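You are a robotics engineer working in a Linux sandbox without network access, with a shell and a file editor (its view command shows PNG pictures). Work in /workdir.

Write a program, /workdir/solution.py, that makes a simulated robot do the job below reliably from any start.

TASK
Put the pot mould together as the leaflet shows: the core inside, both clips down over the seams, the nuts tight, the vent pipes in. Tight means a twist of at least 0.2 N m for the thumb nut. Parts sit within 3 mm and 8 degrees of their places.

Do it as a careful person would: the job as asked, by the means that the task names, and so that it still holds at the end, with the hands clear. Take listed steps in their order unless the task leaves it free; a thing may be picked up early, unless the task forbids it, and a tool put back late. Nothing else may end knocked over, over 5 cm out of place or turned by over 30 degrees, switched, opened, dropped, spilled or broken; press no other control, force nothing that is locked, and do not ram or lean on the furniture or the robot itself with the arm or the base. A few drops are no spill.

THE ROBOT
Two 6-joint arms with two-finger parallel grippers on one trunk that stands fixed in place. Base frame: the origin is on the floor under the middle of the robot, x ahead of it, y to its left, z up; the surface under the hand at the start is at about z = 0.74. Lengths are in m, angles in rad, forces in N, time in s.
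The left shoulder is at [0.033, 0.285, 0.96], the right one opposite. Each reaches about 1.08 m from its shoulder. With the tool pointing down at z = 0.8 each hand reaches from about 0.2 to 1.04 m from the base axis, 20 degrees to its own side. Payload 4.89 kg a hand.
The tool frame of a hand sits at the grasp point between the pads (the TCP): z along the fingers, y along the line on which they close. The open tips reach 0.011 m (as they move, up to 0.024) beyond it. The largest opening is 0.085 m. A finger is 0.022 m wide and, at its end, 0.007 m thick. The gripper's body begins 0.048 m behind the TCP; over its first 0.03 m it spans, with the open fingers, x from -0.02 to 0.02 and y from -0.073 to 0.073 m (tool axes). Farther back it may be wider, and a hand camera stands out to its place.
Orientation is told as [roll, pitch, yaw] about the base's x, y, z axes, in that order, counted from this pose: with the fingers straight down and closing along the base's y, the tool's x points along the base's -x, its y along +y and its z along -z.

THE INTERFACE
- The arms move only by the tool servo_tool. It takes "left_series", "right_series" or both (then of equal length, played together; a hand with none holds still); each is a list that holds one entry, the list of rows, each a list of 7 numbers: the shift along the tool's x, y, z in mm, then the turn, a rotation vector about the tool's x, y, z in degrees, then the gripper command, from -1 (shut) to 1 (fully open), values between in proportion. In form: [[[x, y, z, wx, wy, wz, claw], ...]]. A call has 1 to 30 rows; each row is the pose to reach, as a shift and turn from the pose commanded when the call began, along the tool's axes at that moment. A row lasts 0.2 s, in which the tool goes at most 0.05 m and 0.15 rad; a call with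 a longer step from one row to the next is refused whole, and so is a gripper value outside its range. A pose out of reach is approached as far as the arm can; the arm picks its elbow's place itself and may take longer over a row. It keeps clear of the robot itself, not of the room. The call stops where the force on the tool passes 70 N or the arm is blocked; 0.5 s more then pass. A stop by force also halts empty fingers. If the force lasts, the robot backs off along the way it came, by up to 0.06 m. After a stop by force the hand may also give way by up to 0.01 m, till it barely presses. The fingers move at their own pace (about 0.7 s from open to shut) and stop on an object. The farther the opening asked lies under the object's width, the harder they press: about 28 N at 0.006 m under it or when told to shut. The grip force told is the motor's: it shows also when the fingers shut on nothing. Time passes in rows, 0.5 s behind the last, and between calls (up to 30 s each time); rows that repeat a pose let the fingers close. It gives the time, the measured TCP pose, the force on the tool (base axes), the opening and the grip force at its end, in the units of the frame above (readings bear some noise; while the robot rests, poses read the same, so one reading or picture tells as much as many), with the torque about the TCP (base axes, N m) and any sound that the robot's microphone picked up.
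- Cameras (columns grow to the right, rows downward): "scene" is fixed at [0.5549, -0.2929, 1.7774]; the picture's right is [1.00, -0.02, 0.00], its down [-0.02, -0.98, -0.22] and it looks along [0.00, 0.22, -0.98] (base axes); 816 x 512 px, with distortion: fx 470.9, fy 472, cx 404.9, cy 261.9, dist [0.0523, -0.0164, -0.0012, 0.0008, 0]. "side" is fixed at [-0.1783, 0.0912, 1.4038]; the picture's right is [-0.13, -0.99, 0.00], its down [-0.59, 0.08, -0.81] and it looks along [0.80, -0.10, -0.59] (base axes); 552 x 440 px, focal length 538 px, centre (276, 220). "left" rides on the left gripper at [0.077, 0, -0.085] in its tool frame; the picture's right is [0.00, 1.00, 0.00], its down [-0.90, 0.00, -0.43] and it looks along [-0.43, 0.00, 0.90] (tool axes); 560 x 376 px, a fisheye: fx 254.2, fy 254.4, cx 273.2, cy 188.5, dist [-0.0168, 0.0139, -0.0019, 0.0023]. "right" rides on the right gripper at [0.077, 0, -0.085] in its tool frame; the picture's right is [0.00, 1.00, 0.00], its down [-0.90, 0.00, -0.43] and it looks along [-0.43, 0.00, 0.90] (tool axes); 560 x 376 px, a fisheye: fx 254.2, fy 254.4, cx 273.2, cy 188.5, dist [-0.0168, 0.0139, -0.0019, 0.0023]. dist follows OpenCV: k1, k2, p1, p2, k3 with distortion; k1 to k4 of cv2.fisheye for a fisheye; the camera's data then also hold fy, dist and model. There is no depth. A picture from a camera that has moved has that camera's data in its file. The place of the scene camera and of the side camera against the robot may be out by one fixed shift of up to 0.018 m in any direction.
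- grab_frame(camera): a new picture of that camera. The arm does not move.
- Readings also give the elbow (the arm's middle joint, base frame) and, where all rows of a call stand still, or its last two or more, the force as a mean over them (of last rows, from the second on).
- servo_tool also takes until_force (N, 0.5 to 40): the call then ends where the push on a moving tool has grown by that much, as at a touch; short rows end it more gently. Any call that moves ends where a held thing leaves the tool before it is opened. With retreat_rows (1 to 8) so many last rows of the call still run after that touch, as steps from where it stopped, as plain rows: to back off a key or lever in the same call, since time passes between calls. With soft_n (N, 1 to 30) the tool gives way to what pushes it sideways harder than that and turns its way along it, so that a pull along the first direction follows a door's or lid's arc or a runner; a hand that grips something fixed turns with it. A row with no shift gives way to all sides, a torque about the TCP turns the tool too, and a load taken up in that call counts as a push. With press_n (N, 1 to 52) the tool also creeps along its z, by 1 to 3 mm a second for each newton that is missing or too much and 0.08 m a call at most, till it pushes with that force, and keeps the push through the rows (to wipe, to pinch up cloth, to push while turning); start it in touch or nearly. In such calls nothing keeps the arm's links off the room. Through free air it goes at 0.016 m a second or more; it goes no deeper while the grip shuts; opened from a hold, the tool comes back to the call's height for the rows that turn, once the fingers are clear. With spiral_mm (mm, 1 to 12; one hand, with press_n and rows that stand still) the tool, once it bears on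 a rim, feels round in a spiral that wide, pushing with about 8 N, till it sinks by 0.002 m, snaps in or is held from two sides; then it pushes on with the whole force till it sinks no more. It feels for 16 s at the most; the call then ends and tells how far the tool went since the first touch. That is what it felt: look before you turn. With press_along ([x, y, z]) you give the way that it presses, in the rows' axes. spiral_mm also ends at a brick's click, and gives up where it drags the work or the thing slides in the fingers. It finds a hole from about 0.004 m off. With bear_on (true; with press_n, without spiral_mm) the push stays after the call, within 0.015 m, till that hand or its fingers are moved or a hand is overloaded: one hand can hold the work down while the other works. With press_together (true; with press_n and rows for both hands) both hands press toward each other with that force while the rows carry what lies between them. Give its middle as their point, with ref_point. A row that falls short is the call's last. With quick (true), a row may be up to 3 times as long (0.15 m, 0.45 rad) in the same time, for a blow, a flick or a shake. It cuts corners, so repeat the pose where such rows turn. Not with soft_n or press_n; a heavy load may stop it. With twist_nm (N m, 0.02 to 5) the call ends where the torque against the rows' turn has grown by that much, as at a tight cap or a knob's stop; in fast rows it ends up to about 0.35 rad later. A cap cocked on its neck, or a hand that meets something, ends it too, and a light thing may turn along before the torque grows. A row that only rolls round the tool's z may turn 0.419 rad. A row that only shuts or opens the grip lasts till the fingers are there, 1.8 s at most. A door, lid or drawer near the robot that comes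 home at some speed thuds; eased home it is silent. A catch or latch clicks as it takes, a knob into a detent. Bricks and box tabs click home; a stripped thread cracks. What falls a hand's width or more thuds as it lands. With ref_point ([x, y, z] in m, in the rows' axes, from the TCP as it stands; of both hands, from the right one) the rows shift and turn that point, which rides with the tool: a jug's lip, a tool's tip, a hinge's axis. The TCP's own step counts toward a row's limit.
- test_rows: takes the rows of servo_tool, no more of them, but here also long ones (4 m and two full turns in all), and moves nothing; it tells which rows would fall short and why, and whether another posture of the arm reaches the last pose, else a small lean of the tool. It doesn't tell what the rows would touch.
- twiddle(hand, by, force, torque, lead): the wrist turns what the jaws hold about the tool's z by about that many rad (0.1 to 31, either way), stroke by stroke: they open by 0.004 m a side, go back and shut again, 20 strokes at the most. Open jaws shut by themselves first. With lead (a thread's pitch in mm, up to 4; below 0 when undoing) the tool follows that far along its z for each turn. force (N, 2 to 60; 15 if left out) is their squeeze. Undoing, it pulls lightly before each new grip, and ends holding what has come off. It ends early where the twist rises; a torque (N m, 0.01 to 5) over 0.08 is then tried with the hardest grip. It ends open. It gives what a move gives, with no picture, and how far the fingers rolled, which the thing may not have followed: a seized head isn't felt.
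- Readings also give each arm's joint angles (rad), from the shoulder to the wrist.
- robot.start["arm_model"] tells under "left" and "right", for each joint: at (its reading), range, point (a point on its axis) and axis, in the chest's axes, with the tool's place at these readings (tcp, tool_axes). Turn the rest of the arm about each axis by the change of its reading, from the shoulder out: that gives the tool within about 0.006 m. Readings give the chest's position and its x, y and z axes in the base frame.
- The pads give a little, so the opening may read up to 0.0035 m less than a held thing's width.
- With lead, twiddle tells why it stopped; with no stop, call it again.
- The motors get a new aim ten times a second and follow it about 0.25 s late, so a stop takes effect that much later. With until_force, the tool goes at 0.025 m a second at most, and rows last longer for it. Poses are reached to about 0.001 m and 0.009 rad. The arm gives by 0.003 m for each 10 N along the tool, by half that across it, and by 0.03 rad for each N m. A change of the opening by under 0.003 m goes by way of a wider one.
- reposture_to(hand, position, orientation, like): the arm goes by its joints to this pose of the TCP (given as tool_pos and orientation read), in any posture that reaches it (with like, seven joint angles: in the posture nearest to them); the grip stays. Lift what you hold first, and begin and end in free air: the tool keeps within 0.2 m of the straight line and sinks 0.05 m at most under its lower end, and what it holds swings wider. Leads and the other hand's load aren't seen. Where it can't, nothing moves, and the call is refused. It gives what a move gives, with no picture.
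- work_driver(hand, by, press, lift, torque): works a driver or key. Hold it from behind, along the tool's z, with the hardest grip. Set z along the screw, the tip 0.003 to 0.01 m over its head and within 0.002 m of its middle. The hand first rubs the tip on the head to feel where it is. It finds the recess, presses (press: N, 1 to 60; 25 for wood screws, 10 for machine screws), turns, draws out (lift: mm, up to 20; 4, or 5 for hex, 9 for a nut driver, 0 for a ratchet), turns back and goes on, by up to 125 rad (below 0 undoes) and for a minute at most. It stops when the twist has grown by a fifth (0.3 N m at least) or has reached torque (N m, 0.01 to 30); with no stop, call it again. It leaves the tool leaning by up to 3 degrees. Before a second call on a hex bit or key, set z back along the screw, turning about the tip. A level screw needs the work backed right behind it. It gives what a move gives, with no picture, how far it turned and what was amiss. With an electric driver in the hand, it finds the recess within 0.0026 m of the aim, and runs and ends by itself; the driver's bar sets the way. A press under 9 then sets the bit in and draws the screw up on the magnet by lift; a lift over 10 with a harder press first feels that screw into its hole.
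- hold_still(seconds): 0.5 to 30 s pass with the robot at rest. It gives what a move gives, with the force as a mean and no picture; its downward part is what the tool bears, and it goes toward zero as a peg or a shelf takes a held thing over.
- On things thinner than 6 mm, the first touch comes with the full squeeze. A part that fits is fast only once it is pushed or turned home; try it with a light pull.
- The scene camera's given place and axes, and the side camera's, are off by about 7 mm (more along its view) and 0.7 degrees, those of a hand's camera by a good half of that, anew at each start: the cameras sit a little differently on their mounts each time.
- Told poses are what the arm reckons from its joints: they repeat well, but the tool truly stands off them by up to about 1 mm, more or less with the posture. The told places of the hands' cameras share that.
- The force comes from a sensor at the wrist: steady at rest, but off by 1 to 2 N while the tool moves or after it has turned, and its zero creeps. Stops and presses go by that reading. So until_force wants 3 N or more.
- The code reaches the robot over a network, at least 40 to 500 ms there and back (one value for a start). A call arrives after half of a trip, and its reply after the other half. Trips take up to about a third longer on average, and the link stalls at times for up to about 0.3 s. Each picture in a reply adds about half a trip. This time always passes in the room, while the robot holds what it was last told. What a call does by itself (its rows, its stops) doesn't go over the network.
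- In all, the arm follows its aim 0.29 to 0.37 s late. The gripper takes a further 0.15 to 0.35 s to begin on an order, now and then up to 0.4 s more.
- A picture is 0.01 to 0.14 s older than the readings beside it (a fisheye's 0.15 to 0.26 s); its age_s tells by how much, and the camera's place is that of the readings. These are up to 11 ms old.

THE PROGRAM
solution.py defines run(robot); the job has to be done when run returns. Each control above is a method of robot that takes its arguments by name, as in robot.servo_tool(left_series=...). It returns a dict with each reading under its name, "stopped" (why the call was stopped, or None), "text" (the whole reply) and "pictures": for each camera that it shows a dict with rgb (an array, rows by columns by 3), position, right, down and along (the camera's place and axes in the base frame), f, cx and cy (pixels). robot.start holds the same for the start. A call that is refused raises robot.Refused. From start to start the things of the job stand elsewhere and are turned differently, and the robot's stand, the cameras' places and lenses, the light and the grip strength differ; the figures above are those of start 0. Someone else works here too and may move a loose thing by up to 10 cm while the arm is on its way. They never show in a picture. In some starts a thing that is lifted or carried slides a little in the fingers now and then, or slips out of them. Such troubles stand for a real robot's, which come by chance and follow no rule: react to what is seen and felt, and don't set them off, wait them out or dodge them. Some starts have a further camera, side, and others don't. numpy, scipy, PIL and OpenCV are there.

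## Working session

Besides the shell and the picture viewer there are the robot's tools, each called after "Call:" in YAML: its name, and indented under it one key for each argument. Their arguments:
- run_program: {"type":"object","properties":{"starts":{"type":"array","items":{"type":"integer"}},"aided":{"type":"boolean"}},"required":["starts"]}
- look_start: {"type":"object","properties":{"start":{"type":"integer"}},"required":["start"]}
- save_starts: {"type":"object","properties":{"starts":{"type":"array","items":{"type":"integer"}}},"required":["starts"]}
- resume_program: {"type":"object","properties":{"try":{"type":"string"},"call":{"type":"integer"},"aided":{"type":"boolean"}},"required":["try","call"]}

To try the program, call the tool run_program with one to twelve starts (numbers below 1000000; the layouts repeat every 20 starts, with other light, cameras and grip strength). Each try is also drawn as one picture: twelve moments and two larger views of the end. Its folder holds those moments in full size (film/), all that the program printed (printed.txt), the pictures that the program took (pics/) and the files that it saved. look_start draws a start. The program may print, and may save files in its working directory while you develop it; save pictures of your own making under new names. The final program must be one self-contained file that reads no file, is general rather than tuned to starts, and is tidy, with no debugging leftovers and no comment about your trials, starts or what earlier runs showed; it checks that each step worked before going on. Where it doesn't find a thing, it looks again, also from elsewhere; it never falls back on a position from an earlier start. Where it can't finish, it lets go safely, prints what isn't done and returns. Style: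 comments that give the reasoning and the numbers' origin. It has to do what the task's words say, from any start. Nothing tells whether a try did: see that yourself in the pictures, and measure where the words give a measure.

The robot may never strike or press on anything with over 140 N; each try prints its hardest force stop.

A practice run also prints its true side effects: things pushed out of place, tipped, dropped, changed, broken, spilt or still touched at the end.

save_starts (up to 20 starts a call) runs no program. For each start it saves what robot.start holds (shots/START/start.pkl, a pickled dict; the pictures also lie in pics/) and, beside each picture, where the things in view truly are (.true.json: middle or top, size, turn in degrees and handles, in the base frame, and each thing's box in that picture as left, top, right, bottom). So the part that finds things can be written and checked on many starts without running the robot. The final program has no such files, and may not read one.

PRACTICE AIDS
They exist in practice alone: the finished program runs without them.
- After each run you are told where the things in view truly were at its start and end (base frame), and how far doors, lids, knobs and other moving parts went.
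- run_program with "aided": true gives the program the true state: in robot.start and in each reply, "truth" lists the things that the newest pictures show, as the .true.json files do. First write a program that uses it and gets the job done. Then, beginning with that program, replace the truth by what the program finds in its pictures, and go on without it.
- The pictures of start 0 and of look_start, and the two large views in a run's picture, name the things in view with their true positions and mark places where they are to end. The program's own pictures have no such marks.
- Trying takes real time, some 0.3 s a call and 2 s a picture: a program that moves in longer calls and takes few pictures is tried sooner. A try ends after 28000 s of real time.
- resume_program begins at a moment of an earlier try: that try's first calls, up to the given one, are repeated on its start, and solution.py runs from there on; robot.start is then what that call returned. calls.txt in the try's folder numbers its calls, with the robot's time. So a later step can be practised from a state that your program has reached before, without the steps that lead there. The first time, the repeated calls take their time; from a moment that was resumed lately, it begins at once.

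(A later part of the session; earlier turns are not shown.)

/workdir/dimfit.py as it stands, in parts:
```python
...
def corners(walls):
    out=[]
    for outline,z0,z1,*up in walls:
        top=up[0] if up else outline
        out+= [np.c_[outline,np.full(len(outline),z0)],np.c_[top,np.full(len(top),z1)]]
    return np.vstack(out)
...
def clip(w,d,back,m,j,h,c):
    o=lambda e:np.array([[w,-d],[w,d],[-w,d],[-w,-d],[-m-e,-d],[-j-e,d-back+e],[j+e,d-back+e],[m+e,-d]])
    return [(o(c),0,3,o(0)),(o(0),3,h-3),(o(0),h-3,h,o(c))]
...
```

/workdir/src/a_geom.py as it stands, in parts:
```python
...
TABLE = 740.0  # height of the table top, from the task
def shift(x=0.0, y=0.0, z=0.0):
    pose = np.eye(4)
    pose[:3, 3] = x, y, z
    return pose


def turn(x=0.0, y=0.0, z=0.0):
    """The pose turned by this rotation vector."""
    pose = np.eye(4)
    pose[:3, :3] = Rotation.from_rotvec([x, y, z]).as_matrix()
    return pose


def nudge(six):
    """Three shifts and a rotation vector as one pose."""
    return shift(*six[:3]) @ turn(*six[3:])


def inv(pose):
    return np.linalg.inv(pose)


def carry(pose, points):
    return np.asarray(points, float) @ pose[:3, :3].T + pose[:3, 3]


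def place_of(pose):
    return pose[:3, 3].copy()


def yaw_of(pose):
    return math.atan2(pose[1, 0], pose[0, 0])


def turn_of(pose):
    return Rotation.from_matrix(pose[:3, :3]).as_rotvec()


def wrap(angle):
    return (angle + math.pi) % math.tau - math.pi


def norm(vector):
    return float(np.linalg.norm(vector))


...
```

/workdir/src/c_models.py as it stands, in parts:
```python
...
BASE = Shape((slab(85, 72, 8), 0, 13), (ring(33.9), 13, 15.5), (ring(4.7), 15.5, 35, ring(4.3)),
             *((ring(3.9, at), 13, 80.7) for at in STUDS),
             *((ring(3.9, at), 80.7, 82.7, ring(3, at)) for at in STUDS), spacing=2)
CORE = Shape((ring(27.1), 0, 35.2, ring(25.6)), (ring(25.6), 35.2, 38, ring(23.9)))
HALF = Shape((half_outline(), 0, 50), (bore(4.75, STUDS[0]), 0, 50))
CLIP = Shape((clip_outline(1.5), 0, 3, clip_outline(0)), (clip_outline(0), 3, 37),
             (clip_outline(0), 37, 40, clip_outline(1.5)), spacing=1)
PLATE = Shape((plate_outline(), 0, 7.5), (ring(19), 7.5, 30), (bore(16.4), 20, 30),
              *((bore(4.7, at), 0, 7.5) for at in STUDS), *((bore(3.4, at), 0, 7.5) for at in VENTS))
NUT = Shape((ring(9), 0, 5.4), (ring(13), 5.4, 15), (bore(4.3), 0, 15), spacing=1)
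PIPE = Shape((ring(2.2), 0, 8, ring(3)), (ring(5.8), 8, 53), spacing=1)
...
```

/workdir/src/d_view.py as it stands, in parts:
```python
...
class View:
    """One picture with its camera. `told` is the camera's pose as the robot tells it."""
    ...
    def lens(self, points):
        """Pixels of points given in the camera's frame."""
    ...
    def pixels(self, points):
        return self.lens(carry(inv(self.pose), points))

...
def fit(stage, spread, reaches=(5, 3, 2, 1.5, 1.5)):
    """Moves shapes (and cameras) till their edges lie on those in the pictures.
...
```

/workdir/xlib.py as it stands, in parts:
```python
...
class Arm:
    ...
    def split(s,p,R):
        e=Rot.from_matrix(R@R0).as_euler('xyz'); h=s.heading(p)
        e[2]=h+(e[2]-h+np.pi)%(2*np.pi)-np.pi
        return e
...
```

View /workdir/v/a.png

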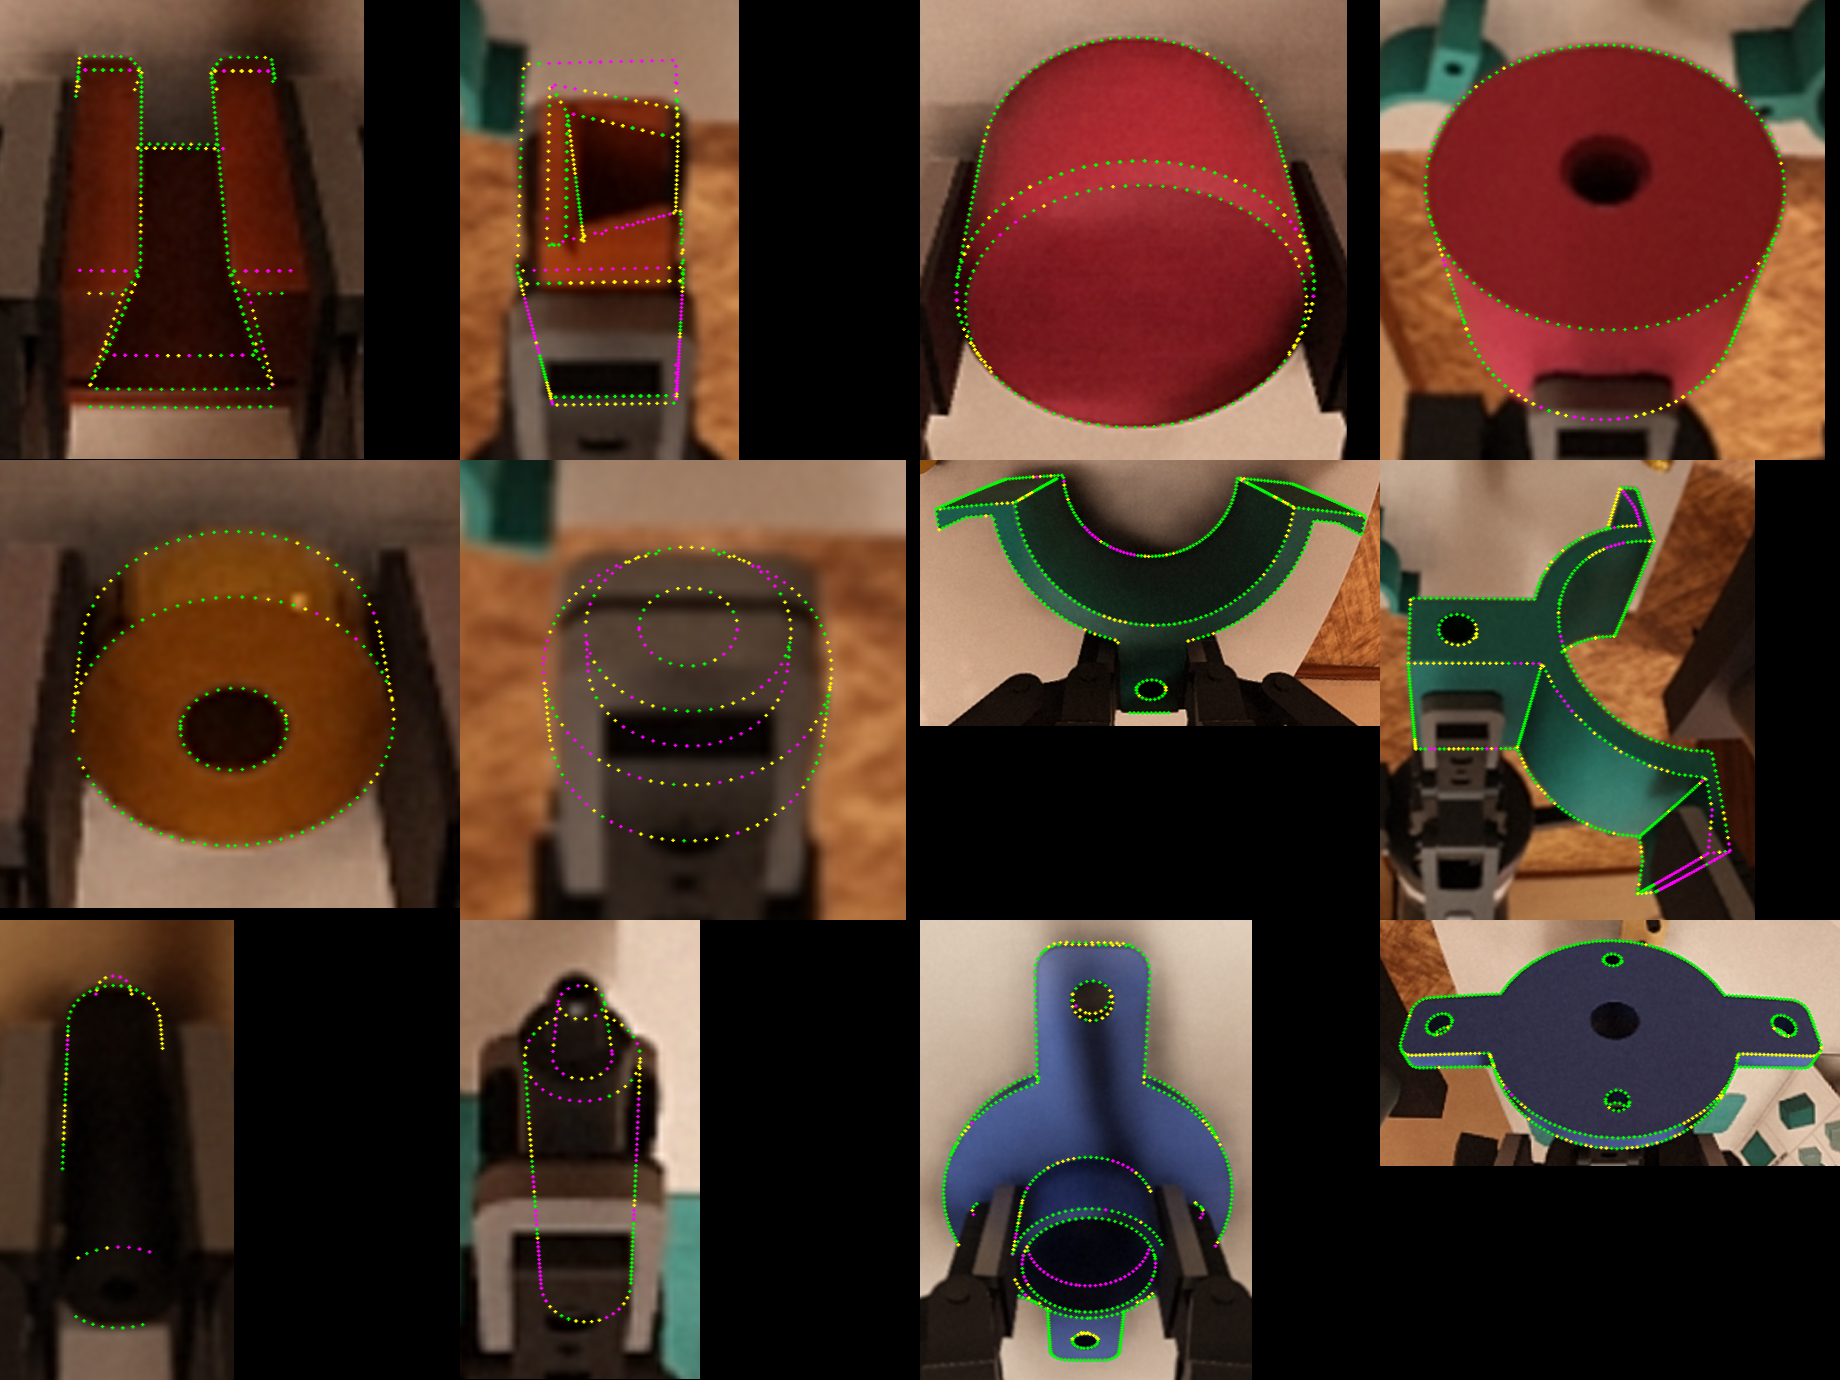

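```bash
cd /workdir; cat > src/e_arm.py <<'E'
# ---------------------------------------------------------------- arms

DOWN = turn(y=math.pi)  # the tool with its fingers straight down and no yaw
WRIST = 2.85  # the last joint turns 3.05 rad either way; the rest is margin


class Trouble(Exception):
    """A step did not work; it may be tried again."""


def upright(x, y, z, yaw):
    return shift(x, y, z) @ turn(z=yaw) @ DOWN


def tip_reach(width):
    """How far the tips stand beyond the TCP: they swing on 57 mm links, from 24 mm to 11 mm."""
    return math.sqrt(57 ** 2 - (width / 2 - 5.5) ** 2) - 33


def hand_boxes(width):
    """The hand as boxes (low corner, high corner) in the tool's frame."""
    tip, gap = tip_reach(width), width / 2
    boxes = [((-42, -42, -260), (42, 42, -75)),  # body and wrist
             ((40, -16, -112), (95, 16, -68)),  # camera
             ((-68, -18, -135), (-40, 18, -90))]  # plug at the back
    for low, high in (((-11, gap, tip - 14), (11, gap + 8, tip)),  # finger, from the tip up
                      ((-11, gap, tip - 38), (11, gap + 15, tip - 14)),
                      ((-19, max(gap - 4, 4), -78), (19, 52 + gap / 2, tip - 38))):
        boxes += [(low, high), ((low[0], -high[1], low[2]), (high[0], -low[1], high[2]))]
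    return np.array(boxes, float)


class Box:
    """A box as a screen in front of a camera."""

    def __init__(self, low, high):
        self.low, self.high = low, high

    def hides(self, points, eye):
        with np.errstate(divide="ignore", invalid="ignore"):
            ends = np.stack([self.low - points, self.high - points]) / (eye - points)
        return np.maximum(np.nanmax(ends.min(0), axis=1), 0) < np.minimum(np.nanmin(ends.max(0), axis=1), 1)


class Arm:
    def __init__(self, robot, name):
        self.robot, self.name = robot, name
        self.side = 1 if name == "left" else -1
        self.reply = robot.start
        self.aim = self.pose()  # the commanded pose, from which rows count
        self.claw = 1.0
        self.lens_on_tool = inv(self.aim) @ View(robot.start["pictures"][name]).told
        self.mount = np.eye(4)  # the camera's true pose, from its told one
        self.calibrated = False
        self.root = np.array(robot.start["arm_model"][name]["point"][0][:2]) * 1000

    def read(self, what):
        return np.array(self.reply[f"{self.name}_{what}"], float)

    def pose(self):
        pose = shift(*self.read("tool_pos") * 1000)
        pose[:3, :3] = Rotation.from_euler("xyz", self.read("orientation")).as_matrix()
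        return pose @ DOWN

    def width(self):
        return float(self.read("gripper_width")) * 1000

    def heading(self, place):
        """The yaw at which the wrist is in the middle of its range; it sits 133 mm beside the arm."""
        x, y = place[:2] - self.root
        return math.atan2(y, x) + self.side * math.asin(min(1, 133 / math.hypot(x, y)))

    def angles(self, pose):
        """A pose's lean (about the level axes, as yawed) and its yaw within the wrist's range."""
        turned = pose @ DOWN
        x, y, z, w = Rotation.from_matrix(turned[:3, :3]).as_quat()
        heading = self.heading(place_of(pose))
        yaw = heading + wrap(2 * math.atan2(z, w) - heading)
        return np.r_[turn_of(turn(z=-yaw) @ turned)[:2], yaw]

    def wrist(self, pose):
        return self.angles(pose)[2] - self.heading(place_of(pose))

    def line(self, start, end, step):
        """Poses from one to the other, never turning through the wrist's end stop."""
        a, b = (np.r_[place_of(pose), self.angles(pose)] for pose in (start, end))
        count = int(max(norm((b - a)[:3]) / step, (norm((b - a)[3:5]) + abs((b - a)[5])) / 0.14)) + 1
        return [shift(*p[:3]) @ turn(z=p[5]) @ turn(*p[3:5]) @ DOWN for p in np.linspace(a, b, count + 1)[1:]]

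    def play(self, poses, **options):
        """Runs through these poses. Returns why it stopped, if it did."""
        for first in range(0, len(poses), 30):
            batch = poses[first:first + 30]
            steps = [inv(self.aim) @ pose for pose in batch]
            rows = [[*map(float, place_of(s)), *map(float, np.degrees(turn_of(s))), self.claw] for s in steps]
            self.reply = self.robot.servo_tool(**{f"{self.name}_series": [rows]}, **options)
            lag = inv(batch[-1]) @ self.pose()
            if self.reply["stopped"] or norm(place_of(lag)) > 2.5 or norm(turn_of(lag)) > 0.02:
                self.aim = self.pose()
                return self.reply["stopped"] or "it fell short"
            # Joints stick by a fraction of a millimetre either way, so one reading tells only a
            # little about where the commanded pose is.
            self.aim = batch[-1] @ nudge(0.3 * np.r_[place_of(lag), turn_of(lag)])
        return None

    def go(self, *targets, step=35):
        """Through free air, by way of these poses."""
        for _ in range(3):
            poses = [self.aim]
            for target in targets:
                poses += self.line(poses[-1], target, step) + [target]
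            why = self.play(poses[1:])
            if not why:
                return
            if self.reply["stopped"] or norm(place_of(self.aim) - place_of(targets[-1])) > 10:
                break
            targets = targets[-1:]
        raise Trouble(f"the {self.name} hand did not arrive: {why}")

    def touch(self, target, force, step=4, **options):
        """Goes gently toward a pose; True if it met something on the way."""
        why = self.play(self.line(self.aim, target, step) + [target], until_force=force, **options)
        if why and "left the tool" in why:
            raise Trouble("the part slipped out of the fingers")
        return bool(why)

    def grip(self, width):
        self.claw = float(np.clip(width / 42.5 - 1, -1, 1))
        self.play([self.aim])

    def look(self):
        self.robot.hold_still(seconds=0.5) if False else None
        view = View(self.robot.grab_frame(camera=self.name)["pictures"][self.name], self.mount)
        view.tool = view.told @ inv(self.lens_on_tool)
        view.screens = [(Box(low - (1, 0, 1), high + (1, 0, 1)), view.tool)
                        for low, high in hand_boxes(self.width())[3:]]
        return view


E
sed -i '/if False else None/d' src/e_arm.py
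cat > src/x_exp.py <<'E'
import pickle
from scipy.optimize import least_squares
np.set_printoptions(precision=2,suppress=True,linewidth=160)
def flat(pose,x): return shift(x[0],x[1])@pose@turn(z=x[2])
def locate(view,shape,pose,others=(),spread=(3,3,.04),reaches=(8,5,3,2,1.5,1.5)):
    cam=view.pose; keep=view.screens; view.screens=keep+list(others)
    x,q,n=fit(lambda x:[(view,cam,[(shape,flat(pose,x))])],spread,reaches); view.screens=keep
    return flat(pose,x),q,n
def calibrate(arm,base):
    c=place_of(base); views=[]; poses=[]
    h=arm.heading(c)
    for yaw,z,back in ((-1.9,900,10),(-0.6,860,0),(0.6,960,-20),(1.9,870,10)):
        arm.go(upright(c[0],c[1],z,h+yaw)@shift(-back))
        v=arm.look(); p,q,n=locate(v,BASE,base,spread=(8,8,.05),reaches=(14,12,10,7,5,3,2)); views.append(v); poses.append(p)
        print('cal view',place_of(p)-c,round(q,2))
    pts=BASE.corners[::7]
    def miss(x): return np.concatenate([(v.lens(carry(inv(v.told@nudge(x[:6]))@flat(base,x[6:]),pts))-v.pixels(carry(p,pts))).ravel() for v,p in zip(views,poses)]+[x[:6]/[4,4,4,.006,.006,.006]*5])
    x=least_squares(miss,np.zeros(9),x_scale=[1,1,1,.01,.01,.01,1,1,.01]).x
    M=nudge(x[:6]); B=flat(base,x[6:])
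    x,q,n=fit(lambda x:[(v,v.told@M@nudge(x[:6]),[(BASE,flat(B,x[6:]))]) for v in views],[3,3,4,.006,.006,.006,2,2,.02],(6,5,4,3,2,2,1.5,1.5))
    arm.mount=M@nudge(x[:6]); print('mount',place_of(arm.mount),turn_of(arm.mount)*1000,q)
    return flat(B,x[6:])
def say(arm,tag):
    d=arm.reply
    print('  ',tag,'pos',place_of(arm.pose()),'F',d[arm.name+'_force'],'T',d[arm.name+'_ft_torque'],'w',arm.width(),'|',[l for l in d['text'].split('\n') if not l.startswith(('left_','right_','chest','time','left joints','right joints','stops so'))])
LOG=[]
def run(robot):
    L,R=Arm(robot,'left'),Arm(robot,'right')
    T={}
    for t in robot.start['truth']:
        if 'yaw' in t: T.setdefault(t['name'],[]).append(shift(t['centre'][0]*1000,t['centre'][1]*1000,t['foot_top_z'][0]*1000)@turn(z=math.radians(t['yaw'])))
    def park(a): a.go(shift(z=max(0,1000-a.aim[2,3]))@a.aim,upright(380,a.side*480,1050,0))
    B=T['mould base'][0]
    park(R); B=calibrate(L,B); park(L); print('B',place_of(B),math.degrees(yaw_of(B)))
    B=calibrate(R,B); park(R); print('B',place_of(B),math.degrees(yaw_of(B)))
    done=[]; cur=[None]
    def job(name,shape,P,G,width,seat,entry,turns,rnd,force=6):
        nonlocal B
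        arm=L if P[1,3]>B[1,3] else R
        if cur[0] not in (None,arm): park(cur[0])
        cur[0]=arm
        opts=[(a,s) for a in turns for s in seat]
        if rnd:
            a,s=min(opts,key=lambda o:abs(arm.wrist(B@o[1]@G@turn(z=o[0])))); G=G@turn(z=a)
            P=P@turn(z=arm.wrist(P@G)*-1+rnd-1)
        else:
            a,s=min(opts,key=lambda o:max(abs(arm.wrist(B@o[1]@G@turn(z=o[0]))),abs(arm.wrist(P@G@turn(z=o[0]))))); G=G@turn(z=a)
        print('==',name,arm.name,'wrist',arm.wrist(P@G),arm.wrist(B@s@G))
        at=lambda p,z:shift(z=z-p[2,3])@p
        arm.claw=min(1,(width+22)/42.5-1)
        arm.go(at(arm.aim,max(900,arm.aim[2,3])),at(P@G,900),shift(z=shape.high[2]-G[2,3]+35)@P@G)
        v=arm.look(); P,q,n=locate(v,shape,P,spread=(3,3,1e-4 if rnd else .04)); print('  part',place_of(P),q,n); LOG.append((name,'pre',v,P))
        arm.go(P@G,step=15); arm.grip(0); say(arm,'shut')
        v=arm.look(); P,q,n=locate(v,shape,P,spread=(1,1,1e-4 if rnd else .02),reaches=(4,3,2,1.5)); H=inv(v.tool)@P; print('  held',place_of(H),place_of(inv(G)),q,n);LOG.append((name,'shut',v,P))
        zc=865+G[2,3]
        hover=lambda:at(B@s,TABLE+entry+5)@inv(H)
        arm.go(at(arm.aim,zc),at(hover(),zc),hover())
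        v=arm.look(); cam=v.pose
        x,q,n=fit(lambda x:[(v,cam,[(shape,v.tool@nudge(x)@H)])],[4,.3,4,.005,.02,.01],(8,6,4,3,2,1.5,1.5))
        print('  in hand',x[:3],np.degrees(x[3:]),round(q,2),'foot',place_of(nudge(x)@H)-place_of(H))
        if norm(x[:3])>2.5: H=nudge(x)@H; print('  SLID')
        v.screens.append((shape,v.tool@H))
        k=len(done)
        x,q,n=fit(lambda x:[(v,cam,[(BASE,flat(B,x))]+[(sh,flat(B,x)@p) for sh,p in done])],[2,2,.02],(4,3,2,1.5,1.5)); B=flat(B,x); print('  base',x,round(q,2),n); LOG.append((name,'hover',v,B,H))
        arm.go(hover()); say(arm,'hover'); print('   err',place_of(arm.pose())-place_of(hover()))
        goal=B@s@inv(H)
        for tr in range(3):
            hit=arm.touch(shift(z=-2.5)@goal,force); say(arm,'down'); gap=arm.pose()[2,3]-goal[2,3]; print('   gap',gap,'off',place_of(arm.pose())-place_of(goal))
            if gap<1 or name=='nut' and gap<10: break
            arm.play([arm.aim]*3,press_n=10,spiral_mm=3); say(arm,'spiral'); gap=arm.pose()[2,3]-goal[2,3]; print('   gap',gap,'off',place_of(arm.pose())-place_of(goal))
            if gap<1 or name=='nut' and gap<10: break
            goal=shift(*(place_of(arm.pose())-place_of(goal))[:2])@goal
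        if name=='nut':
            for _ in range(4):
                arm.reply=robot.twiddle(hand=arm.name,by=31,force=15,torque=0.35,lead=1.25); say(arm,'twiddle'); print('   gap',arm.pose()[2,3]-goal[2,3]); arm.aim=arm.pose()
                if arm.reply['stopped'] or 'rose' in arm.reply['text'] or arm.pose()[2,3]-goal[2,3]<0.3: break
        arm.grip(width+14); say(arm,'open'); arm.go(shift(z=60)@arm.aim)
        v=arm.look(); cam=v.pose
        x,q,n=fit(lambda x:[(v,cam,[(BASE,flat(B,x))]+[(sh,flat(B,x)@p) for sh,p in done]+[(shape,flat(B,x)@s@nudge(x[3:]))])],[2,2,.02,1,1,2,.01,.01,1e-4 if rnd else .03],(4,3,2,1.5,1.5)); B=flat(B,x)
        print('  after: base',x[:3],'part',x[3:6],np.degrees(x[6:]),round(q,2)); done.append((shape,s@nudge(x[3:]))); LOG.append((name,'after',v,B,list(done)))
        pickle.dump([(l[0],l[1],l[2].rgb,l[2].pose,l[2].tool,l[3]) for l in LOG],open('log.pkl','wb'))
    pi=math.pi; Z=lambda a:turn(z=a)
    job('core',CORE,T['mould core'][0],upright(0,0,30,0),53,[shift(z=15.5)],35,(0,pi),1)
    for k in (0,1): job('half',HALF,T['mould half'][k]@shift(-36),upright(58,0,38,0),20,[Z(k*pi)@shift(0.4,0,13)],82.7,(0,pi),0)
    for k in (0,1): job('clip',CLIP,T['seam clip'][k],upright(0,0,32,pi/2),22,[Z(k*pi)@shift(0,56.7,13)],63,(0,pi),0)
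    job('plate',PLATE,T['pouring plate'][0],upright(0,0,34,0),38,[Z(k*pi)@shift(z=63) for k in (0,1)],82.7,(0,pi),0)
    for k in (0,1): job('nut',NUT,T['thumb nut'][k],upright(0,0,26.5,0),26,[Z(k*pi)@shift(60,0,70.5)],82.7,(0,pi/2,pi,-pi/2),1)
    for k in (0,1): job('pipe',PIPE,T['vent pipe'][k],upright(0,0,57,pi/2),12,[Z(k*pi)@shift(0,30,62.5)],70.5,(0,pi),1)
    park(cur[0])
E
cat src/a_geom.py src/b_shape.py src/c_models.py src/d_view.py src/e_arm.py src/x_exp.py > solution.py
```

```text
(no output)
```

Call:
run_program:
  starts: [1]
  aided: true

```text
start 1: the program crashed; ended at 771 s after 156 calls; force stops 0; side effects: mould vent is still touched; picture: runs/005_start1/film.png
truly, at the start (base frame, m): mould base middle [0.514, -0.017, 0.781], turned -90.0 degrees; mould core middle [0.429, 0.129, 0.759], turned 29.0 degrees; mould half middle [0.429, 0.268, 0.765], turned -21.0 degrees; seam clip middle [0.377, -0.019, 0.76], turned -97.0 degrees; mould half middle [0.644, 0.301, 0.765], turned -105.0 degrees; seam clip middle [0.53, 0.111, 0.76], turned 11.0 degrees; pouring plate middle [0.595, -0.227, 0.755], turned -104.0 degrees; vent pipe middle [0.44, -0.208, 0.778], turned 69.0 degrees; vent pipe middle [0.42, -0.26, 0.778], turned 69.0 degrees; thumb nut middle [0.333, -0.186, 0.747], turned -87.0 degrees; thumb nut middle [0.394, -0.13, 0.747], turned -109.0 degrees; pipe rack middle [0.43, -0.234, 0.75], turned -111.0 degrees; teal mailer left lid wing middle [0.632, -0.54, 0.741], turned to 0.0 degrees (shut 90.0, open 0.0); teal mailer left inner wall middle [0.457, -0.451, 0.741], turned to 0.0 degrees (shut 90.0, open 0.0); leaflet middle [0.813, -0.061, 0.873], turned -83.0 degrees; teal mailer left back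 ear middle [0.544, -0.53, 0.741], turned to 0.0 degrees (shut 90.0, open 0.0)
truly, at the end (base frame, m): mould base middle [0.514, -0.016, 0.781], turned -89.0 degrees; mould core middle [0.513, -0.016, 0.777], turned -37.0 degrees; mould half middle [0.514, -0.052, 0.779], turned -90.0 degrees; seam clip middle [0.571, -0.016, 0.774], turned -90.0 degrees; mould half middle [0.513, 0.02, 0.779], turned 90.0 degrees; seam clip middle [0.454, -0.017, 0.774], turned 91.0 degrees; pouring plate middle [0.514, -0.016, 0.819], turned -89.0 degrees; vent pipe middle [0.552, -0.014, 0.838], turned 58.0 degrees; vent pipe middle [0.421, -0.259, 0.778], turned 69.0 degrees; thumb nut middle [0.514, -0.076, 0.819], turned -132.0 degrees; thumb nut middle [0.513, 0.044, 0.819], turned -156.0 degrees; leaflet middle [0.813, -0.061, 0.873], turned -83.0 degrees; pipe rack middle [0.43, -0.232, 0.75], turned -111.0 degrees
truly, parts that move: teal mailer left lid wing turns from 90 (shut) to 0 (open) degrees: 0 at the start, 0 to 0 on the way, 0 at the end; teal mailer left inner wall turns from 90 (shut) to 0 (open) degrees: 0 at the start, 0 to 0 on the way, 0 at the end; teal mailer left back ear turns from 90 (shut) to 0 (open) degrees: 0 at the start, 0 to 0 on the way, 0 at the end; teal mailer left front ear turns from 90 (shut) to 0 (open) degrees: -0 at the start, -0 to -0 on the way, -0 at the end; teal mailer left wall top turns from 90 (shut) to 0 (open) degrees: 0 at the start, 0 to 0 on the way, 0 at the end; teal mailer left outer wall turns from 90 (shut) to 0 (open) degrees: 0 at the start, 0 to 0 on the way, 0 at the end; teal mailer front wall turns from 90 (shut) to 0 (open) degrees: 0 at the start, 0 to 0 on the way, 0 at the end
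23315 134
  in hand [-0.45 -0.    0.16] [ 0.05  1.25 -0.  ] 0.86 foot [ 0.14 -0.03  0.15]
  base [-0.19 -0.31  0.  ] 0.58 1772
   hover pos [512.2  42.9 854.8] F [-0.1, -0.4, 0.1] T [0.07, 0.0, 0.02] w 26.1 | []
   err [0.25 0.08 0.07]
   down pos [512.6  43.1 845.6] F [0.3, 0.0, 0.5] T [0.02, -0.03, -0.02] w 26.1 | ["stopped in row 4 (right hand): the force on the tool changed by as much as was asked; the commanded pose now lies on the row's line, as far along as the tool got"]
   gap 8.072015739150743 off [0.65 0.28 8.07]
   twiddle pos [513.6  43.2 843. ] F [1.0, 2.5, 3.9] T [-0.49, 0.14, -0.04] w 39.699999999999996 | ['fingers rolled: 17.802', 'strokes: 7']
   gap 5.47201573915072
   twiddle pos [513.2  42.6 840.8] F [1.4, 2.9, 3.8] T [-0.53, 0.19, -0.05] w 39.699999999999996 | ['fingers rolled: 15.708', 'strokes: 6']
   gap 3.2720157391506746
   twiddle pos [512.7  42.1 840.6] F [-0.3, -1.5, -2.6] T [0.27, -0.03, 0.02] w 39.699999999999996 | ['fingers rolled: 8.814', 'strokes: 8', 'stopped: the twist at the wrist rose to the torque asked for']
   gap 3.0720157391507428
   open pos [512.7  42.1 840.6] F [-0.4, -1.5, -2.6] T [0.26, -0.04, 0.0] w 39.699999999999996 | []
  after: base [-0.18 -0.03 -0.  ] part [ 0.07 -0.7   0.38] [ 0.05 -0.21  0.  ] 0.71
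== pipe right wrist 0.0 -0.48137098977629567
  part [ 438.45 -206.54  752.  ] 0.8791791200637817 145
   shut pos [ 437.8 -206.4  808.9] F [0.2, -0.3, -0.2] T [0.05, 0.05, 0.02] w 11.9 | []
  held [-0.86  1.04 57.28] [ 0. -0. 57.] 0.550241231918335 106
  in hand [ 7.65 -0.69 -8.43] [0.14 0.44 0.06] 0.53 foot [ 8.09 -0.83 -8.42]
  SLID
  base [-0.05  0.63  0.  ] 0.68 1653
Traceback (most recent call last):
  File "solution.py", line 583, in run
    for k in (0,1): job('pipe',PIPE,T['vent pipe'][k],upright(0,0,57,pi/2),12,[Z(k*pi)@shift(0,30,62.5)],70.5,(0,pi),1)
                    ~~~^^^^^^^^^^^^^^^^^^^^^^^^^^^^^^^^^^^^^^^^^^^^^^^^^^^^^^^^^^^^^^^^^^^^^^^^^^^^^^^^^^^^^^^^^^^^^^^^
  File "solution.py", line 560, in job
    arm.go(hover()); say(arm,'hover'); print('   err',place_of(arm.pose())-place_of(hover()))
    ~~~~~~^^^^^^^^^
  File "solution.py", line 475, in go
    raise Trouble(f"the {self.name} hand did not arrive: {why}")
<run_path>.Trouble: the right hand did not arrive: it fell short
```

```bash
cd /workdir; cut -c1-420 runs/005_start1/printed.txt | head -70
```

```text
cal view [-1.62  2.68  0.  ] 0.71
cal view [-2.48  0.45  0.  ] 0.76
cal view [-0.7  -1.03  0.  ] 0.65
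cal view [0.91 0.08 0.  ] 0.69
mount [1.32 0.38 0.99] [1.55 1.9  3.53] 0.7403934597969055
B [513.23 -16.05 740.  ] -89.34222236404446
cal view [0.83 1.86 0.  ] 0.84
cal view [-0.83  1.84  0.  ] 0.83
cal view [-1.19 -0.81  0.  ] 0.84
cal view [ 0.12 -1.57  0.  ] 0.74
mount [-2.68  0.49  0.95] [-2.21  5.66  7.62] 0.8412810564041138
B [513.34 -15.7  740.  ] -89.78921926288209
== core left wrist 4.440892098500626e-16 -1.0146908796178353
  part [428.15 129.13 740.  ] 0.8047820925712585 370
   shut pos [428.2 129.4 769.9] F [-0.1, 0.0, 0.4] T [0.01, -0.04, 0.0] w 52.5 | []
  held [ 0.15  0.23 29.94] [ 0.  0. 30.] 0.5344615578651428 332
  in hand [-0.21 -0.04  0.47] [ 0.02  1.27 -0.2 ] 0.68 foot [ 0.45 -0.05  0.46]
  base [-0.42 -0.68  0.01] 0.75 401
   hover pos [512.9 -16.9 809.4] F [0.3, -0.8, 0.6] T [0.09, 0.09, -0.03] w 52.5 | []
   err [ 0.24 -0.46 -0.54]
   down pos [514.1 -16.2 802.3] F [0.0, 1.4, -0.3] T [-0.03, -0.04, 0.0] w 52.5 | ["stopped in row 5 (left hand): the force on the tool changed by as much as was asked; the commanded pose now lies on the row's line, as far along as the tool got"]
   gap 16.857865389652147 off [ 1.44  0.24 16.86]
   spiral pos [514.5 -16.2 788. ] F [-0.3, 1.3, 0.0] T [0.01, -0.06, 0.01] w 52.5 | ['the left tool went since the first touch: [0.0006, 0.0, -0.0001]', 'stopped in row 3 (left hand): it sank and bears again, or is held from two sides; the commanded pose is now the measured one']
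   gap 2.557865389652079 off [1.84 0.24 2.56]
   down pos [514.5 -16.2 788. ] F [0.2, 0.1, 0.2] T [-0.03, 0.04, -0.01] w 52.5 | ["stopped in row 3 (left hand): the force on the tool changed by as much as was asked; the commanded pose now lies on the row's line, as far along as the tool got"]
   gap 2.557865389652079 off [0.   0.   2.56]
   spiral pos [513.8 -15.8 788.1] F [0.7, -0.3, 1.0] T [0.01, 0.01, -0.01] w 52.5 | ['the left tool went since the first touch: [-0.0008, 0.0004, 0.0001]', 'stopped in row 3 (left hand): it sank and bears again, or is held from two sides; the commanded pose is now the measured one']
   gap 2.657865389652102 off [-0.7   0.4   2.66]
   down pos [513.9 -15.9 788.1] F [0.3, 0.1, -0.1] T [-0.03, -0.06, 0.01] w 52.5 | ["stopped in row 3 (left hand): the force on the tool changed by as much as was asked; the commanded pose now lies on the row's line, as far along as the tool got"]
   gap 2.657865389652102 off [ 0.1  -0.1   2.66]
   spiral pos [513.9 -15.7 787.9] F [0.1, -1.7, 7.6] T [-0.04, 0.01, 0.06] w 52.5 | ['the left tool went since the first touch: [-0.0001, 0.0001, -0.0001]']
   gap 2.45786538965217 off [0.1  0.1  2.46]
   open pos [513.9 -15.7 787.9] F [-0.1, 0.3, -0.5] T [-0.06, -0.04, 0.0] w 67.6 | []
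  after: base [ 0.35  0.28 -0.  ] part [-0.62 -0.41  3.78] [ 0.02  0.36 -0.  ] 0.8
== half left wrist -0.29840310538262216 -0.9271401280498043
  part [393.65 281.29 740.  ] 0.8102887272834778 464
   shut pos [448.2 261.2 778.9] F [-0.3, -0.2, -1.1] T [0.03, -0.04, 0.03] w 20.0 | []
  held [57.56 -0.11 38.79] [58.  0. 38.] 0.6918641328811646 470
  in hand [-0.17 -0.01  0.75] [-0.1   0.02 -0.01] 0.86 foot [-0.16  0.05  0.73]
  base [-0.62 -0.03  0.  ] 0.55 533
   hover pos [514.6 -73.8 866.7] F [0.2, -0.1, -0.8] T [0.0, 0.03, 0.01] w 20.0 | []
   err [1.14 0.31 0.25]
   down pos [514.1 -73.9 792.9] F [0.7, -0.1, 1.4] T [-0.04, 0.03, 0.01] w 20.0 | ["stopped in row 21 (left hand): the force on the tool changed by as much as was asked; the commanded pose now lies on the row's line, as far along as the tool got"]
   gap 1.151608871664621 off [0.64 0.21 1.15]
   spiral pos [514.2 -73.1 792.9] F [0.4, -0.6, 0.8] T [0.04, -0.04, -0.01] w 20.0 | ['the left tool went since the first touch: [0.0, 0.0009, 0.0]', 'stopped in row 3 (left hand): it sank and bears again, or is held from two sides; the commanded pose is now the measured one']
   gap 1.151608871664621 off [0.74 1.01 1.15]
   down pos [514.1 -73.1 792.9] F [0.1, 0.2, 0.0] T [-0.11, 0.0, -0.02] w 20.0 | ["stopped in row 2 (left hand): the force on the tool changed by as much as was asked; the commanded pose now lies on the row's line, as far along as the tool got"]
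   gap 1.151608871664621 off [-0.1   0.    1.15]
   spiral pos [515.2 -73.8 792.7] F [-0.9, 1.4, 0.3] T [-0.16, 0.02, 0.0] w 20.0 | ['the left tool went since the first touch: [0.001, -0.0008, 0.0]', 'stopped in row 3 (left hand): it sank and bears again, or is held from two sides; the commanded pose is now the measured one']
   gap 0.9516088716644617 off [ 1.   -0.7   0.95]
   open pos [515.2 -73.8 792.7] F [-0.1, 0.8, 0.0] T [-0.11, 0.0, -0.01] w 33.9 | []
  after: base [ 0.09  0.2  -0.  ] part [ 0.63  0.65 -0.81] [-0.   -0.06 -0.03] 0.7
== half left wrist 1.321515515662468 -1.0879889253020605
  part [651.9  336.52 740.  ] 0.8997208476066589 259
   shut pos [636.6 280.  778.6] F [0.0, 1.4, -2.6] T [-0.15, -0.13, 0.08] w 20.0 | []
  held [-57.73  -0.44  38.69] [-58.  -0.  38.] 0.8233919739723206 109
  in hand [-0.76 -0.08  0.82] [ 0.06  1.08 -0.02] 0.86 foot [-0.02 -0.1   1.91]
  base [ 0.78 -0.3  -0.  ] 0.77 452
   hover pos [512.7  41.9 866.6] F [0.5, 0.9, 0.0] T [-0.1, 0.08, -0.02] w 20.0 | []
   err [ 0.01 -0.11  0.37]
   down pos [513.1  42.3 850.6] F [-0.8, -0.1, 0.3] T [-0.01, -0.13, 0.02] w 20.0 | ["stopped in row 7 (left hand): the force on the tool changed by as much as was asked; the commanded pose now lies on the row's line, as far along as the tool got"]
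   gap 59.07404529604912 off [ 0.41  0.29 59.07]
   spiral pos [513.8  42.2 792.9] F [0.0, -0.5, -0.3] T [0.11, 0.04, 0.03] w 20.0 | ['the left tool went since the first touch: [0.0008, -0.0001, -0.058]', 'stopped in row 3 (left hand): it sank and bears again, or is held from two sides; the commanded pose is now the measured one']
   gap 1.3740452960491893 off [1.11 0.19 1.37]
   down pos [513.8  42.2 792.9] F [0.2, -0.8, 0.8] T [0.1, 0.0, -0.01] w 20.0 | ["stopped in row 2 (left hand): the force on the tool changed by as much as was asked; the commanded pose now lies on the row's line, as far along as the tool got"]
   gap 1.3740452960491893 off [0.   0.   1.37]
   spiral pos [513.1  41.4 792.9] F [-0.3, 0.8, -0.3] T [-0.09, -0.18, 0.02] w 20.0 | ['the left tool went since the first touch: [-0.0006, -0.0006, 0.0]', 'stopped in row 3 (left hand): it sank and bears again, or is held from two sides; the commanded pose is now the measured one']
   gap 1.3740452960491893 off [-0.7  -0.8   1.37]
   down pos [513.3  41.5 792.9] F [0.3, -0.5, -0.7] T [0.11, 0.0, 0.0] w 20.0 | ["stopped in row 2 (left hand): the force on the tool changed by as much as was asked; the commanded pose now lies on the row's line, as far along as the tool got"]
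   gap 1.3740452960491893 off [0.2  0.1  1.37]
```

```bash
cd /workdir; cut -c1-420 runs/005_start1/printed.txt | sed -n 71,150p | sed 's/stopped in row \([0-9]*\) ([a-z]* hand): the force on the tool changed.*/touch row \1/; s/; the commanded pose is now the measured one//; s/the [a-z]* tool went since the first touch/went/'; awk '{printf "%s:%s:%s ", $1,$2,substr($4,1,4)}' runs/005_start1/calls.txt | cut -c1-3000
```

```text
   spiral pos [514.1  41.3 792.5] F [0.0, 0.1, 0.6] T [0.06, 0.04, -0.03] w 20.0 | ['went: [0.0008, -0.0001, 0.0]', 'stopped in row 3 (left hand): it sank and bears again, or is held from two sides']
   gap 0.9740452960490984 off [ 1.   -0.1   0.97]
   open pos [514.1  41.3 792.5] F [0.7, -0.7, 0.0] T [0.09, 0.09, 0.0] w 33.9 | []
  after: base [-0.03  0.22  0.  ] part [-0.72 -0.38  1.23] [-0.02 -0.06  0.07] 0.84
== clip right wrist -0.7608146835997269 -0.4528826628861484
  part [375.61 -18.12 740.  ] 0.6689426898956299 473
   shut pos [374.5 -18.4 772.3] F [0.4, 0.1, 0.3] T [-0.02, 0.07, 0.0] w 21.5 | []
  held [-1.53  1.72 32.59] [ 0. -0. 32.] 0.6156721711158752 312
  in hand [ 0.11  0.01 -1.47] [0.1  2.06 0.05] 0.58 foot [ 1.28 -0.04 -1.43]
  base [-0.37  0.69 -0.01] 0.67 1566
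   hover pos [568.2 -16.5 839.9] F [0.1, -0.1, -0.1] T [0.05, 0.02, 0.02] w 21.5 | []
   err [-0.12  0.34 -0.69]
   down pos [568.5 -16.4 786.4] F [0.3, 0.2, 0.1] T [-0.04, 0.04, -0.01] w 21.5 | ["touch row 16
   gap 0.8132291574378314 off [0.18 0.44 0.81]
   open pos [568.4 -16.4 786.4] F [0.6, 0.3, 0.0] T [-0.06, 0.07, 0.0] w 35.7 | []
  after: base [-0.08 -0.5  -0.  ] part [-0.46  1.54 -2.37] [-0.27 -0.1  -0.63] 0.66
== clip left wrist -1.0359322812074665 0.6095962321880659
  part [529.06 110.73 740.  ] 0.5773024559020996 409
   shut pos [528.8 110.7 772.9] F [0.9, -1.0, 0.6] T [0.15, 0.11, 0.0] w 21.5 | []
  held [ 0.39  0.43 32.87] [-0. -0. 32.] 0.4686850905418396 249
  in hand [0.43 0.11 0.24] [-0.1   3.9   0.25] 0.54 foot [2.66 0.18 0.14]
  base [0.46 0.06 0.01] 0.68 668
   hover pos [456.8 -16.6 841.2] F [0.6, -0.4, -1.1] T [0.09, 0.02, 0.05] w 21.5 | []
   err [-0.41  0.16  0.33]
   down pos [457.5 -17.  786.9] F [-0.4, -0.5, 1.1] T [0.08, -0.04, 0.0] w 21.5 | ["touch row 16
   gap 1.0310631932004526 off [ 0.29 -0.24  1.03]
   spiral pos [453.6 -17.2 787. ] F [0.4, -0.2, 1.0] T [0.05, 0.04, 0.0] w 21.5 | ['went: [-0.004, 0.0, 0.0001]', 'stopped in row 3 (left hand): it sank and bears again, or is held from two sides']
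   gap 1.1310631932003616 off [-3.61 -0.44  1.13]
   down pos [454.1 -17.2 787. ] F [0.9, 1.0, -0.1] T [-0.14, 0.04, 0.0] w 21.5 | ["touch row 2
   gap 1.1310631932003616 off [0.5  0.   1.13]
   spiral pos [457.8 -19.  786.9] F [0.2, 1.2, 0.8] T [-0.01, -0.08, 0.02] w 21.5 | ['went: [0.0038, -0.0017, 0.0]', 'stopped in row 3 (left hand): it sank and bears again, or is held from two sides']
   gap 1.0310631932004526 off [ 4.2  -1.8   1.03]
   down pos [457.8 -18.9 786.9] F [0.1, 0.2, 0.6] T [0.03, -0.01, 0.01] w 21.5 | ["touch row 2
   gap 1.0310631932004526 off [0.   0.1  1.03]
   spiral pos [453.9 -16.8 786.8] F [1.4, -0.8, -0.5] T [0.04, 0.1, -0.03] w 21.5 | ['went: [-0.0041, 0.0022, 0.0001]', 'stopped in row 3 (left hand): it sank and bears again, or is held from two sides']
   gap 0.9310631932004299 off [-3.9   2.2   0.93]
   open pos [454.  -16.8 786.8] F [0.7, -0.1, 0.1] T [0.02, 0.08, -0.02] w 35.7 | []
  after: base [-0.44  0.09 -0.  ] part [0.09 1.17 1.29] [ 0.66 -0.21 -1.27] 0.49
== plate right wrist 1.2162655258462163 1.0736555884279912
  part [ 593.4  -226.08  740.  ] 0.866756021976471 666
   shut pos [ 593.5 -226.7  774.6] F [-0.6, -1.8, -3.0] T [0.33, -0.1, 0.02] w 36.0 | []
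  held [ 1.07  1.69 34.94] [-0. -0. 34.] 0.826392650604248 560
  in hand [ 0.01 -0.01 -0.1 ] [-0.01 -0.04  0.04] 0.78 foot [-0.01 -0.   -0.1 ]
  base [-0.44 -0.01  0.  ] 0.55 991
   hover pos [514.3 -15.2 862.1] F [-0.8, -1.8, -3.9] T [0.31, -0.11, 0.02] w 36.0 | []
   err [ 0.13 -0.54 -0.55]
   down pos [514.6 -15.1 857.6] F [0.2, -0.3, 0.3] T [0.02, -0.02, 0.01] w 36.0 | ["touch row 4
   gap 19.650446066650716 off [ 0.43 -0.44 19.65]
   spiral pos [515.  -16.3 842.9] F [-0.2, -0.1, 0.7] T [0.02, -0.02, -0.02] w 36.0 | ['went: [0.0005, -0.0012, -0.0147]', 'stopped in row 3 (right hand): it sank and bears again, or is held from two sides']
   gap 4.95044606665067 off [ 0.83 -1.64  4.95]
   down pos [515.  -16.2 842.9] F [-0.3, 0.0, 0.8] T [0.04, -0.01, 0.0] w 36.0 | ["touch row 3
   gap 4.95044606665067 off [0.   0.1  4.95]
   spiral pos [515.1 -16.9 838.2] F [-1.3, -0.6, 0.9] T [-0.01, -0.03, 0.01] w 36.0 | ['went: [0.0001, -0.0007, -0.0045]', 'stopped in row 3 (right hand): it sank and bears again, or is held from two sides']
   gap 0.25044606665062474 off [ 0.1  -0.6   0.25]
   open pos [515.1 -16.9 838.2] F [-0.1, 0.0, -0.4] T [-0.01, 0.0, 0.02] w 52.5 | []
  after: base [-0.2   0.18 -0.  ] part [-0.07  1.69  0.69] [ 0.12 -0.   -0.41] 0.72
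== nut right wrist 0.0 -0.40334460994602983
  part [ 331.86 -185.15  740.  ] 0.829643964767456 172
   shut pos [ 332.  -185.2  766.4] F [1.0, 2.0, 2.5] T [-0.34, 0.17, -0.02] w 26.1 | []
  held [ 0.34  1.53 26.62] [ 0.   0.  26.5] 0.905802309513092 142
  in hand [-0.51  0.06  0.2 ] [0.05 1.11 0.01] 0.9 foot [0.01 0.03 0.19]
  base [-0.09  0.51 -0.  ] 0.48 1603
   hover pos [513.8 -76.3 854.3] F [1.2, 2.4, 2.5] T [-0.45, 0.17, -0.03] w 26.1 | []
   err [ 0.58  0.25 -0.01]
   down pos [513.6 -77.2 845.3] F [-0.4, 0.0, 0.5] T [-0.04, -0.05, 0.0] w 26.1 | ["touch row 5
   gap 8.186241050838248 off [ 0.38 -0.65  8.19]
   twiddle pos [514.5 -76.5 843. ] F [1.3, 2.7, 4.1] T [-0.49, 0.16, -0.03] w 39.699999999999996 | ['fingers rolled: 17.977', 'strokes: 7']
   gap 5.88624105083818
   twiddle pos [514.3 -77.2 841.4] F [1.2, 2.8, 4.2] T [-0.49, 0.18, -0.02] w 40.300000000000004 | ['fingers rolled: 15.708', 'strokes: 6']
   gap 4.286241050838271
   twiddle pos [513.9 -76.8 840.9] F [-0.2, 0.0, 0.3] T [0.02, -0.03, -0.01] w 39.699999999999996 | ['fingers rolled: 4.869', 'strokes: 5', 'stopped: the twist at the wrist rose to the torque asked for']
   gap 3.786241050838157
   open pos [513.9 -76.8 840.9] F [-0.3, -0.1, 0.4] T [0.03, -0.04, 0.0] w 39.699999999999996 | []
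  after: base [-0.26 -0.24 -0.  ] part [0.5  0.7  0.89] [-0.02 -0.09 -0.  ] 0.59
== nut right wrist 4.440892098500626e-16 -0.5894696297551301
  part [ 393.09 -129.28  740.  ] 0.8702445030212402 152
   shut pos [ 393.1 -129.2  766.6] F [-0.2, -0.5, 0.0] T [0.15, 0.0, 0.01] w 26.1 | []
  held [ 0.39  1.59 27.03] [ 0.  -0.  26.5] 0.8664387464523315 134
  in hand [-0.45 -0.    0.16] [ 0.05  1.25 -0.  ] 0.86 foot [ 0.14 -0.03  0.15]
  base [-0.19 -0.31  0.  ] 0.58 1772
1:3.5:serv 2:8.3:serv 3:8.8:grab 4:12.4:serv 5:12.7:grab 6:16.1:serv 7:16.5:grab 8:20.1:serv 9:20.5:grab 10:26.5:serv 11:30.8:serv 12:31.2:grab 13:34.8:serv 14:35.3:grab 15:38.6:serv 16:39.1:grab 17:42.6:serv 18:43.0:grab 19:49.5:serv 20:54.6:serv 21:54.9:grab 22:57.0:serv 23:59.4:serv 24:59.9:grab 25:64.9:serv 26:65.3:grab 27:67.2:serv 28:69.0:serv 29:78.1:serv 30:79.7:serv 31:86.0:serv 32:87.6:serv 33:105.3:serv 34:107.3:serv 35:108.9:serv 36:110.4:serv 37:110.8:grab 38:115.6:serv 39:116.0:grab 40:118.3:serv 41:120.8:serv 42:121.2:grab 43:126.3:serv 44:126.8:grab 45:128.6:serv 46:133.8:serv 47:140.0:serv 48:141.5:serv 49:146.8:serv 50:148.4:serv 51:150.0:serv 52:150.4:grab 53:157.6:serv 54:158.1:grab 55:160.3:serv 56:162.2:serv 57:162.6:grab 58:169.9:serv 59:170.3:grab 60:172.1:serv 61:174.3:serv 62:181.3:serv 63:182.7:serv 64:188.6:serv 65:190.0:serv 66:195.4:serv 67:197.0:serv 68:198.7:serv 69:199.0:grab 70:204.7:serv 71:210.4:serv 72:210.8:grab 73:212.8:serv 74:215.1:serv 75:215.5:grab 76:219.7:serv 77:220.1:grab 78:222.0:serv 79:226.2:serv 80:228.2:serv 81:229.8:serv 82:230.2:grab 83:236.2:serv 84:241.4:serv 85:241.8:grab 86:243.8:serv 87:246.1:serv 88:246.5:grab 89:251.5:serv 90:252.1:grab 91:253.9:serv 92:258.1:serv 93:265.9:serv 94:267.3:serv 95:273.1:serv 96:274.5:serv 97:281.7:serv 98:283.3:serv 99:284.9:serv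 100:285.3:grab 101:291.4:serv 102:296.4:serv 103:296.9:grab 104:298.9:serv 105:301.5:serv 106:301.9:grab 107:306.4:serv 108:306.8:grab 109:308.8:serv 110:310.6:serv 111:315.3:serv 112:316.8:serv 113:325.2:serv 114:326.9:serv 115:328.5:serv 116:329.0:grab 117:334.2:serv 118:334.6:grab 119:336.5:serv 120:338.9:serv 121:339.3:grab 122:343.8:serv 123:344.3:grab 124:346.4:serv 125:348.2:serv 126:413.4:twid 127:477.1:twid 128:525.1:twid 129:526.3:serv 130:528.0:serv 131:528.4:grab 132:533.3:serv 133:533.7:grab 134:535.7:serv 135:537.9:serv 136:538.3:grab 137:542.6:serv 138:543.0:grab 139:545.0:serv 140:546.8:serv 141:612.0:twid 142:676.5:twid 143:747.4:twid 144:748.7:serv 145:750.3:serv 146:750.7:grab 147:755.7:serv 148:756.1:grab 149:758.2:serv 150:760.0:serv 151:760.4:grab 152:764.9:serv 153:765.3:grab 154:767.5:serv 155:769.0:serv 156:770.5:serv 
```

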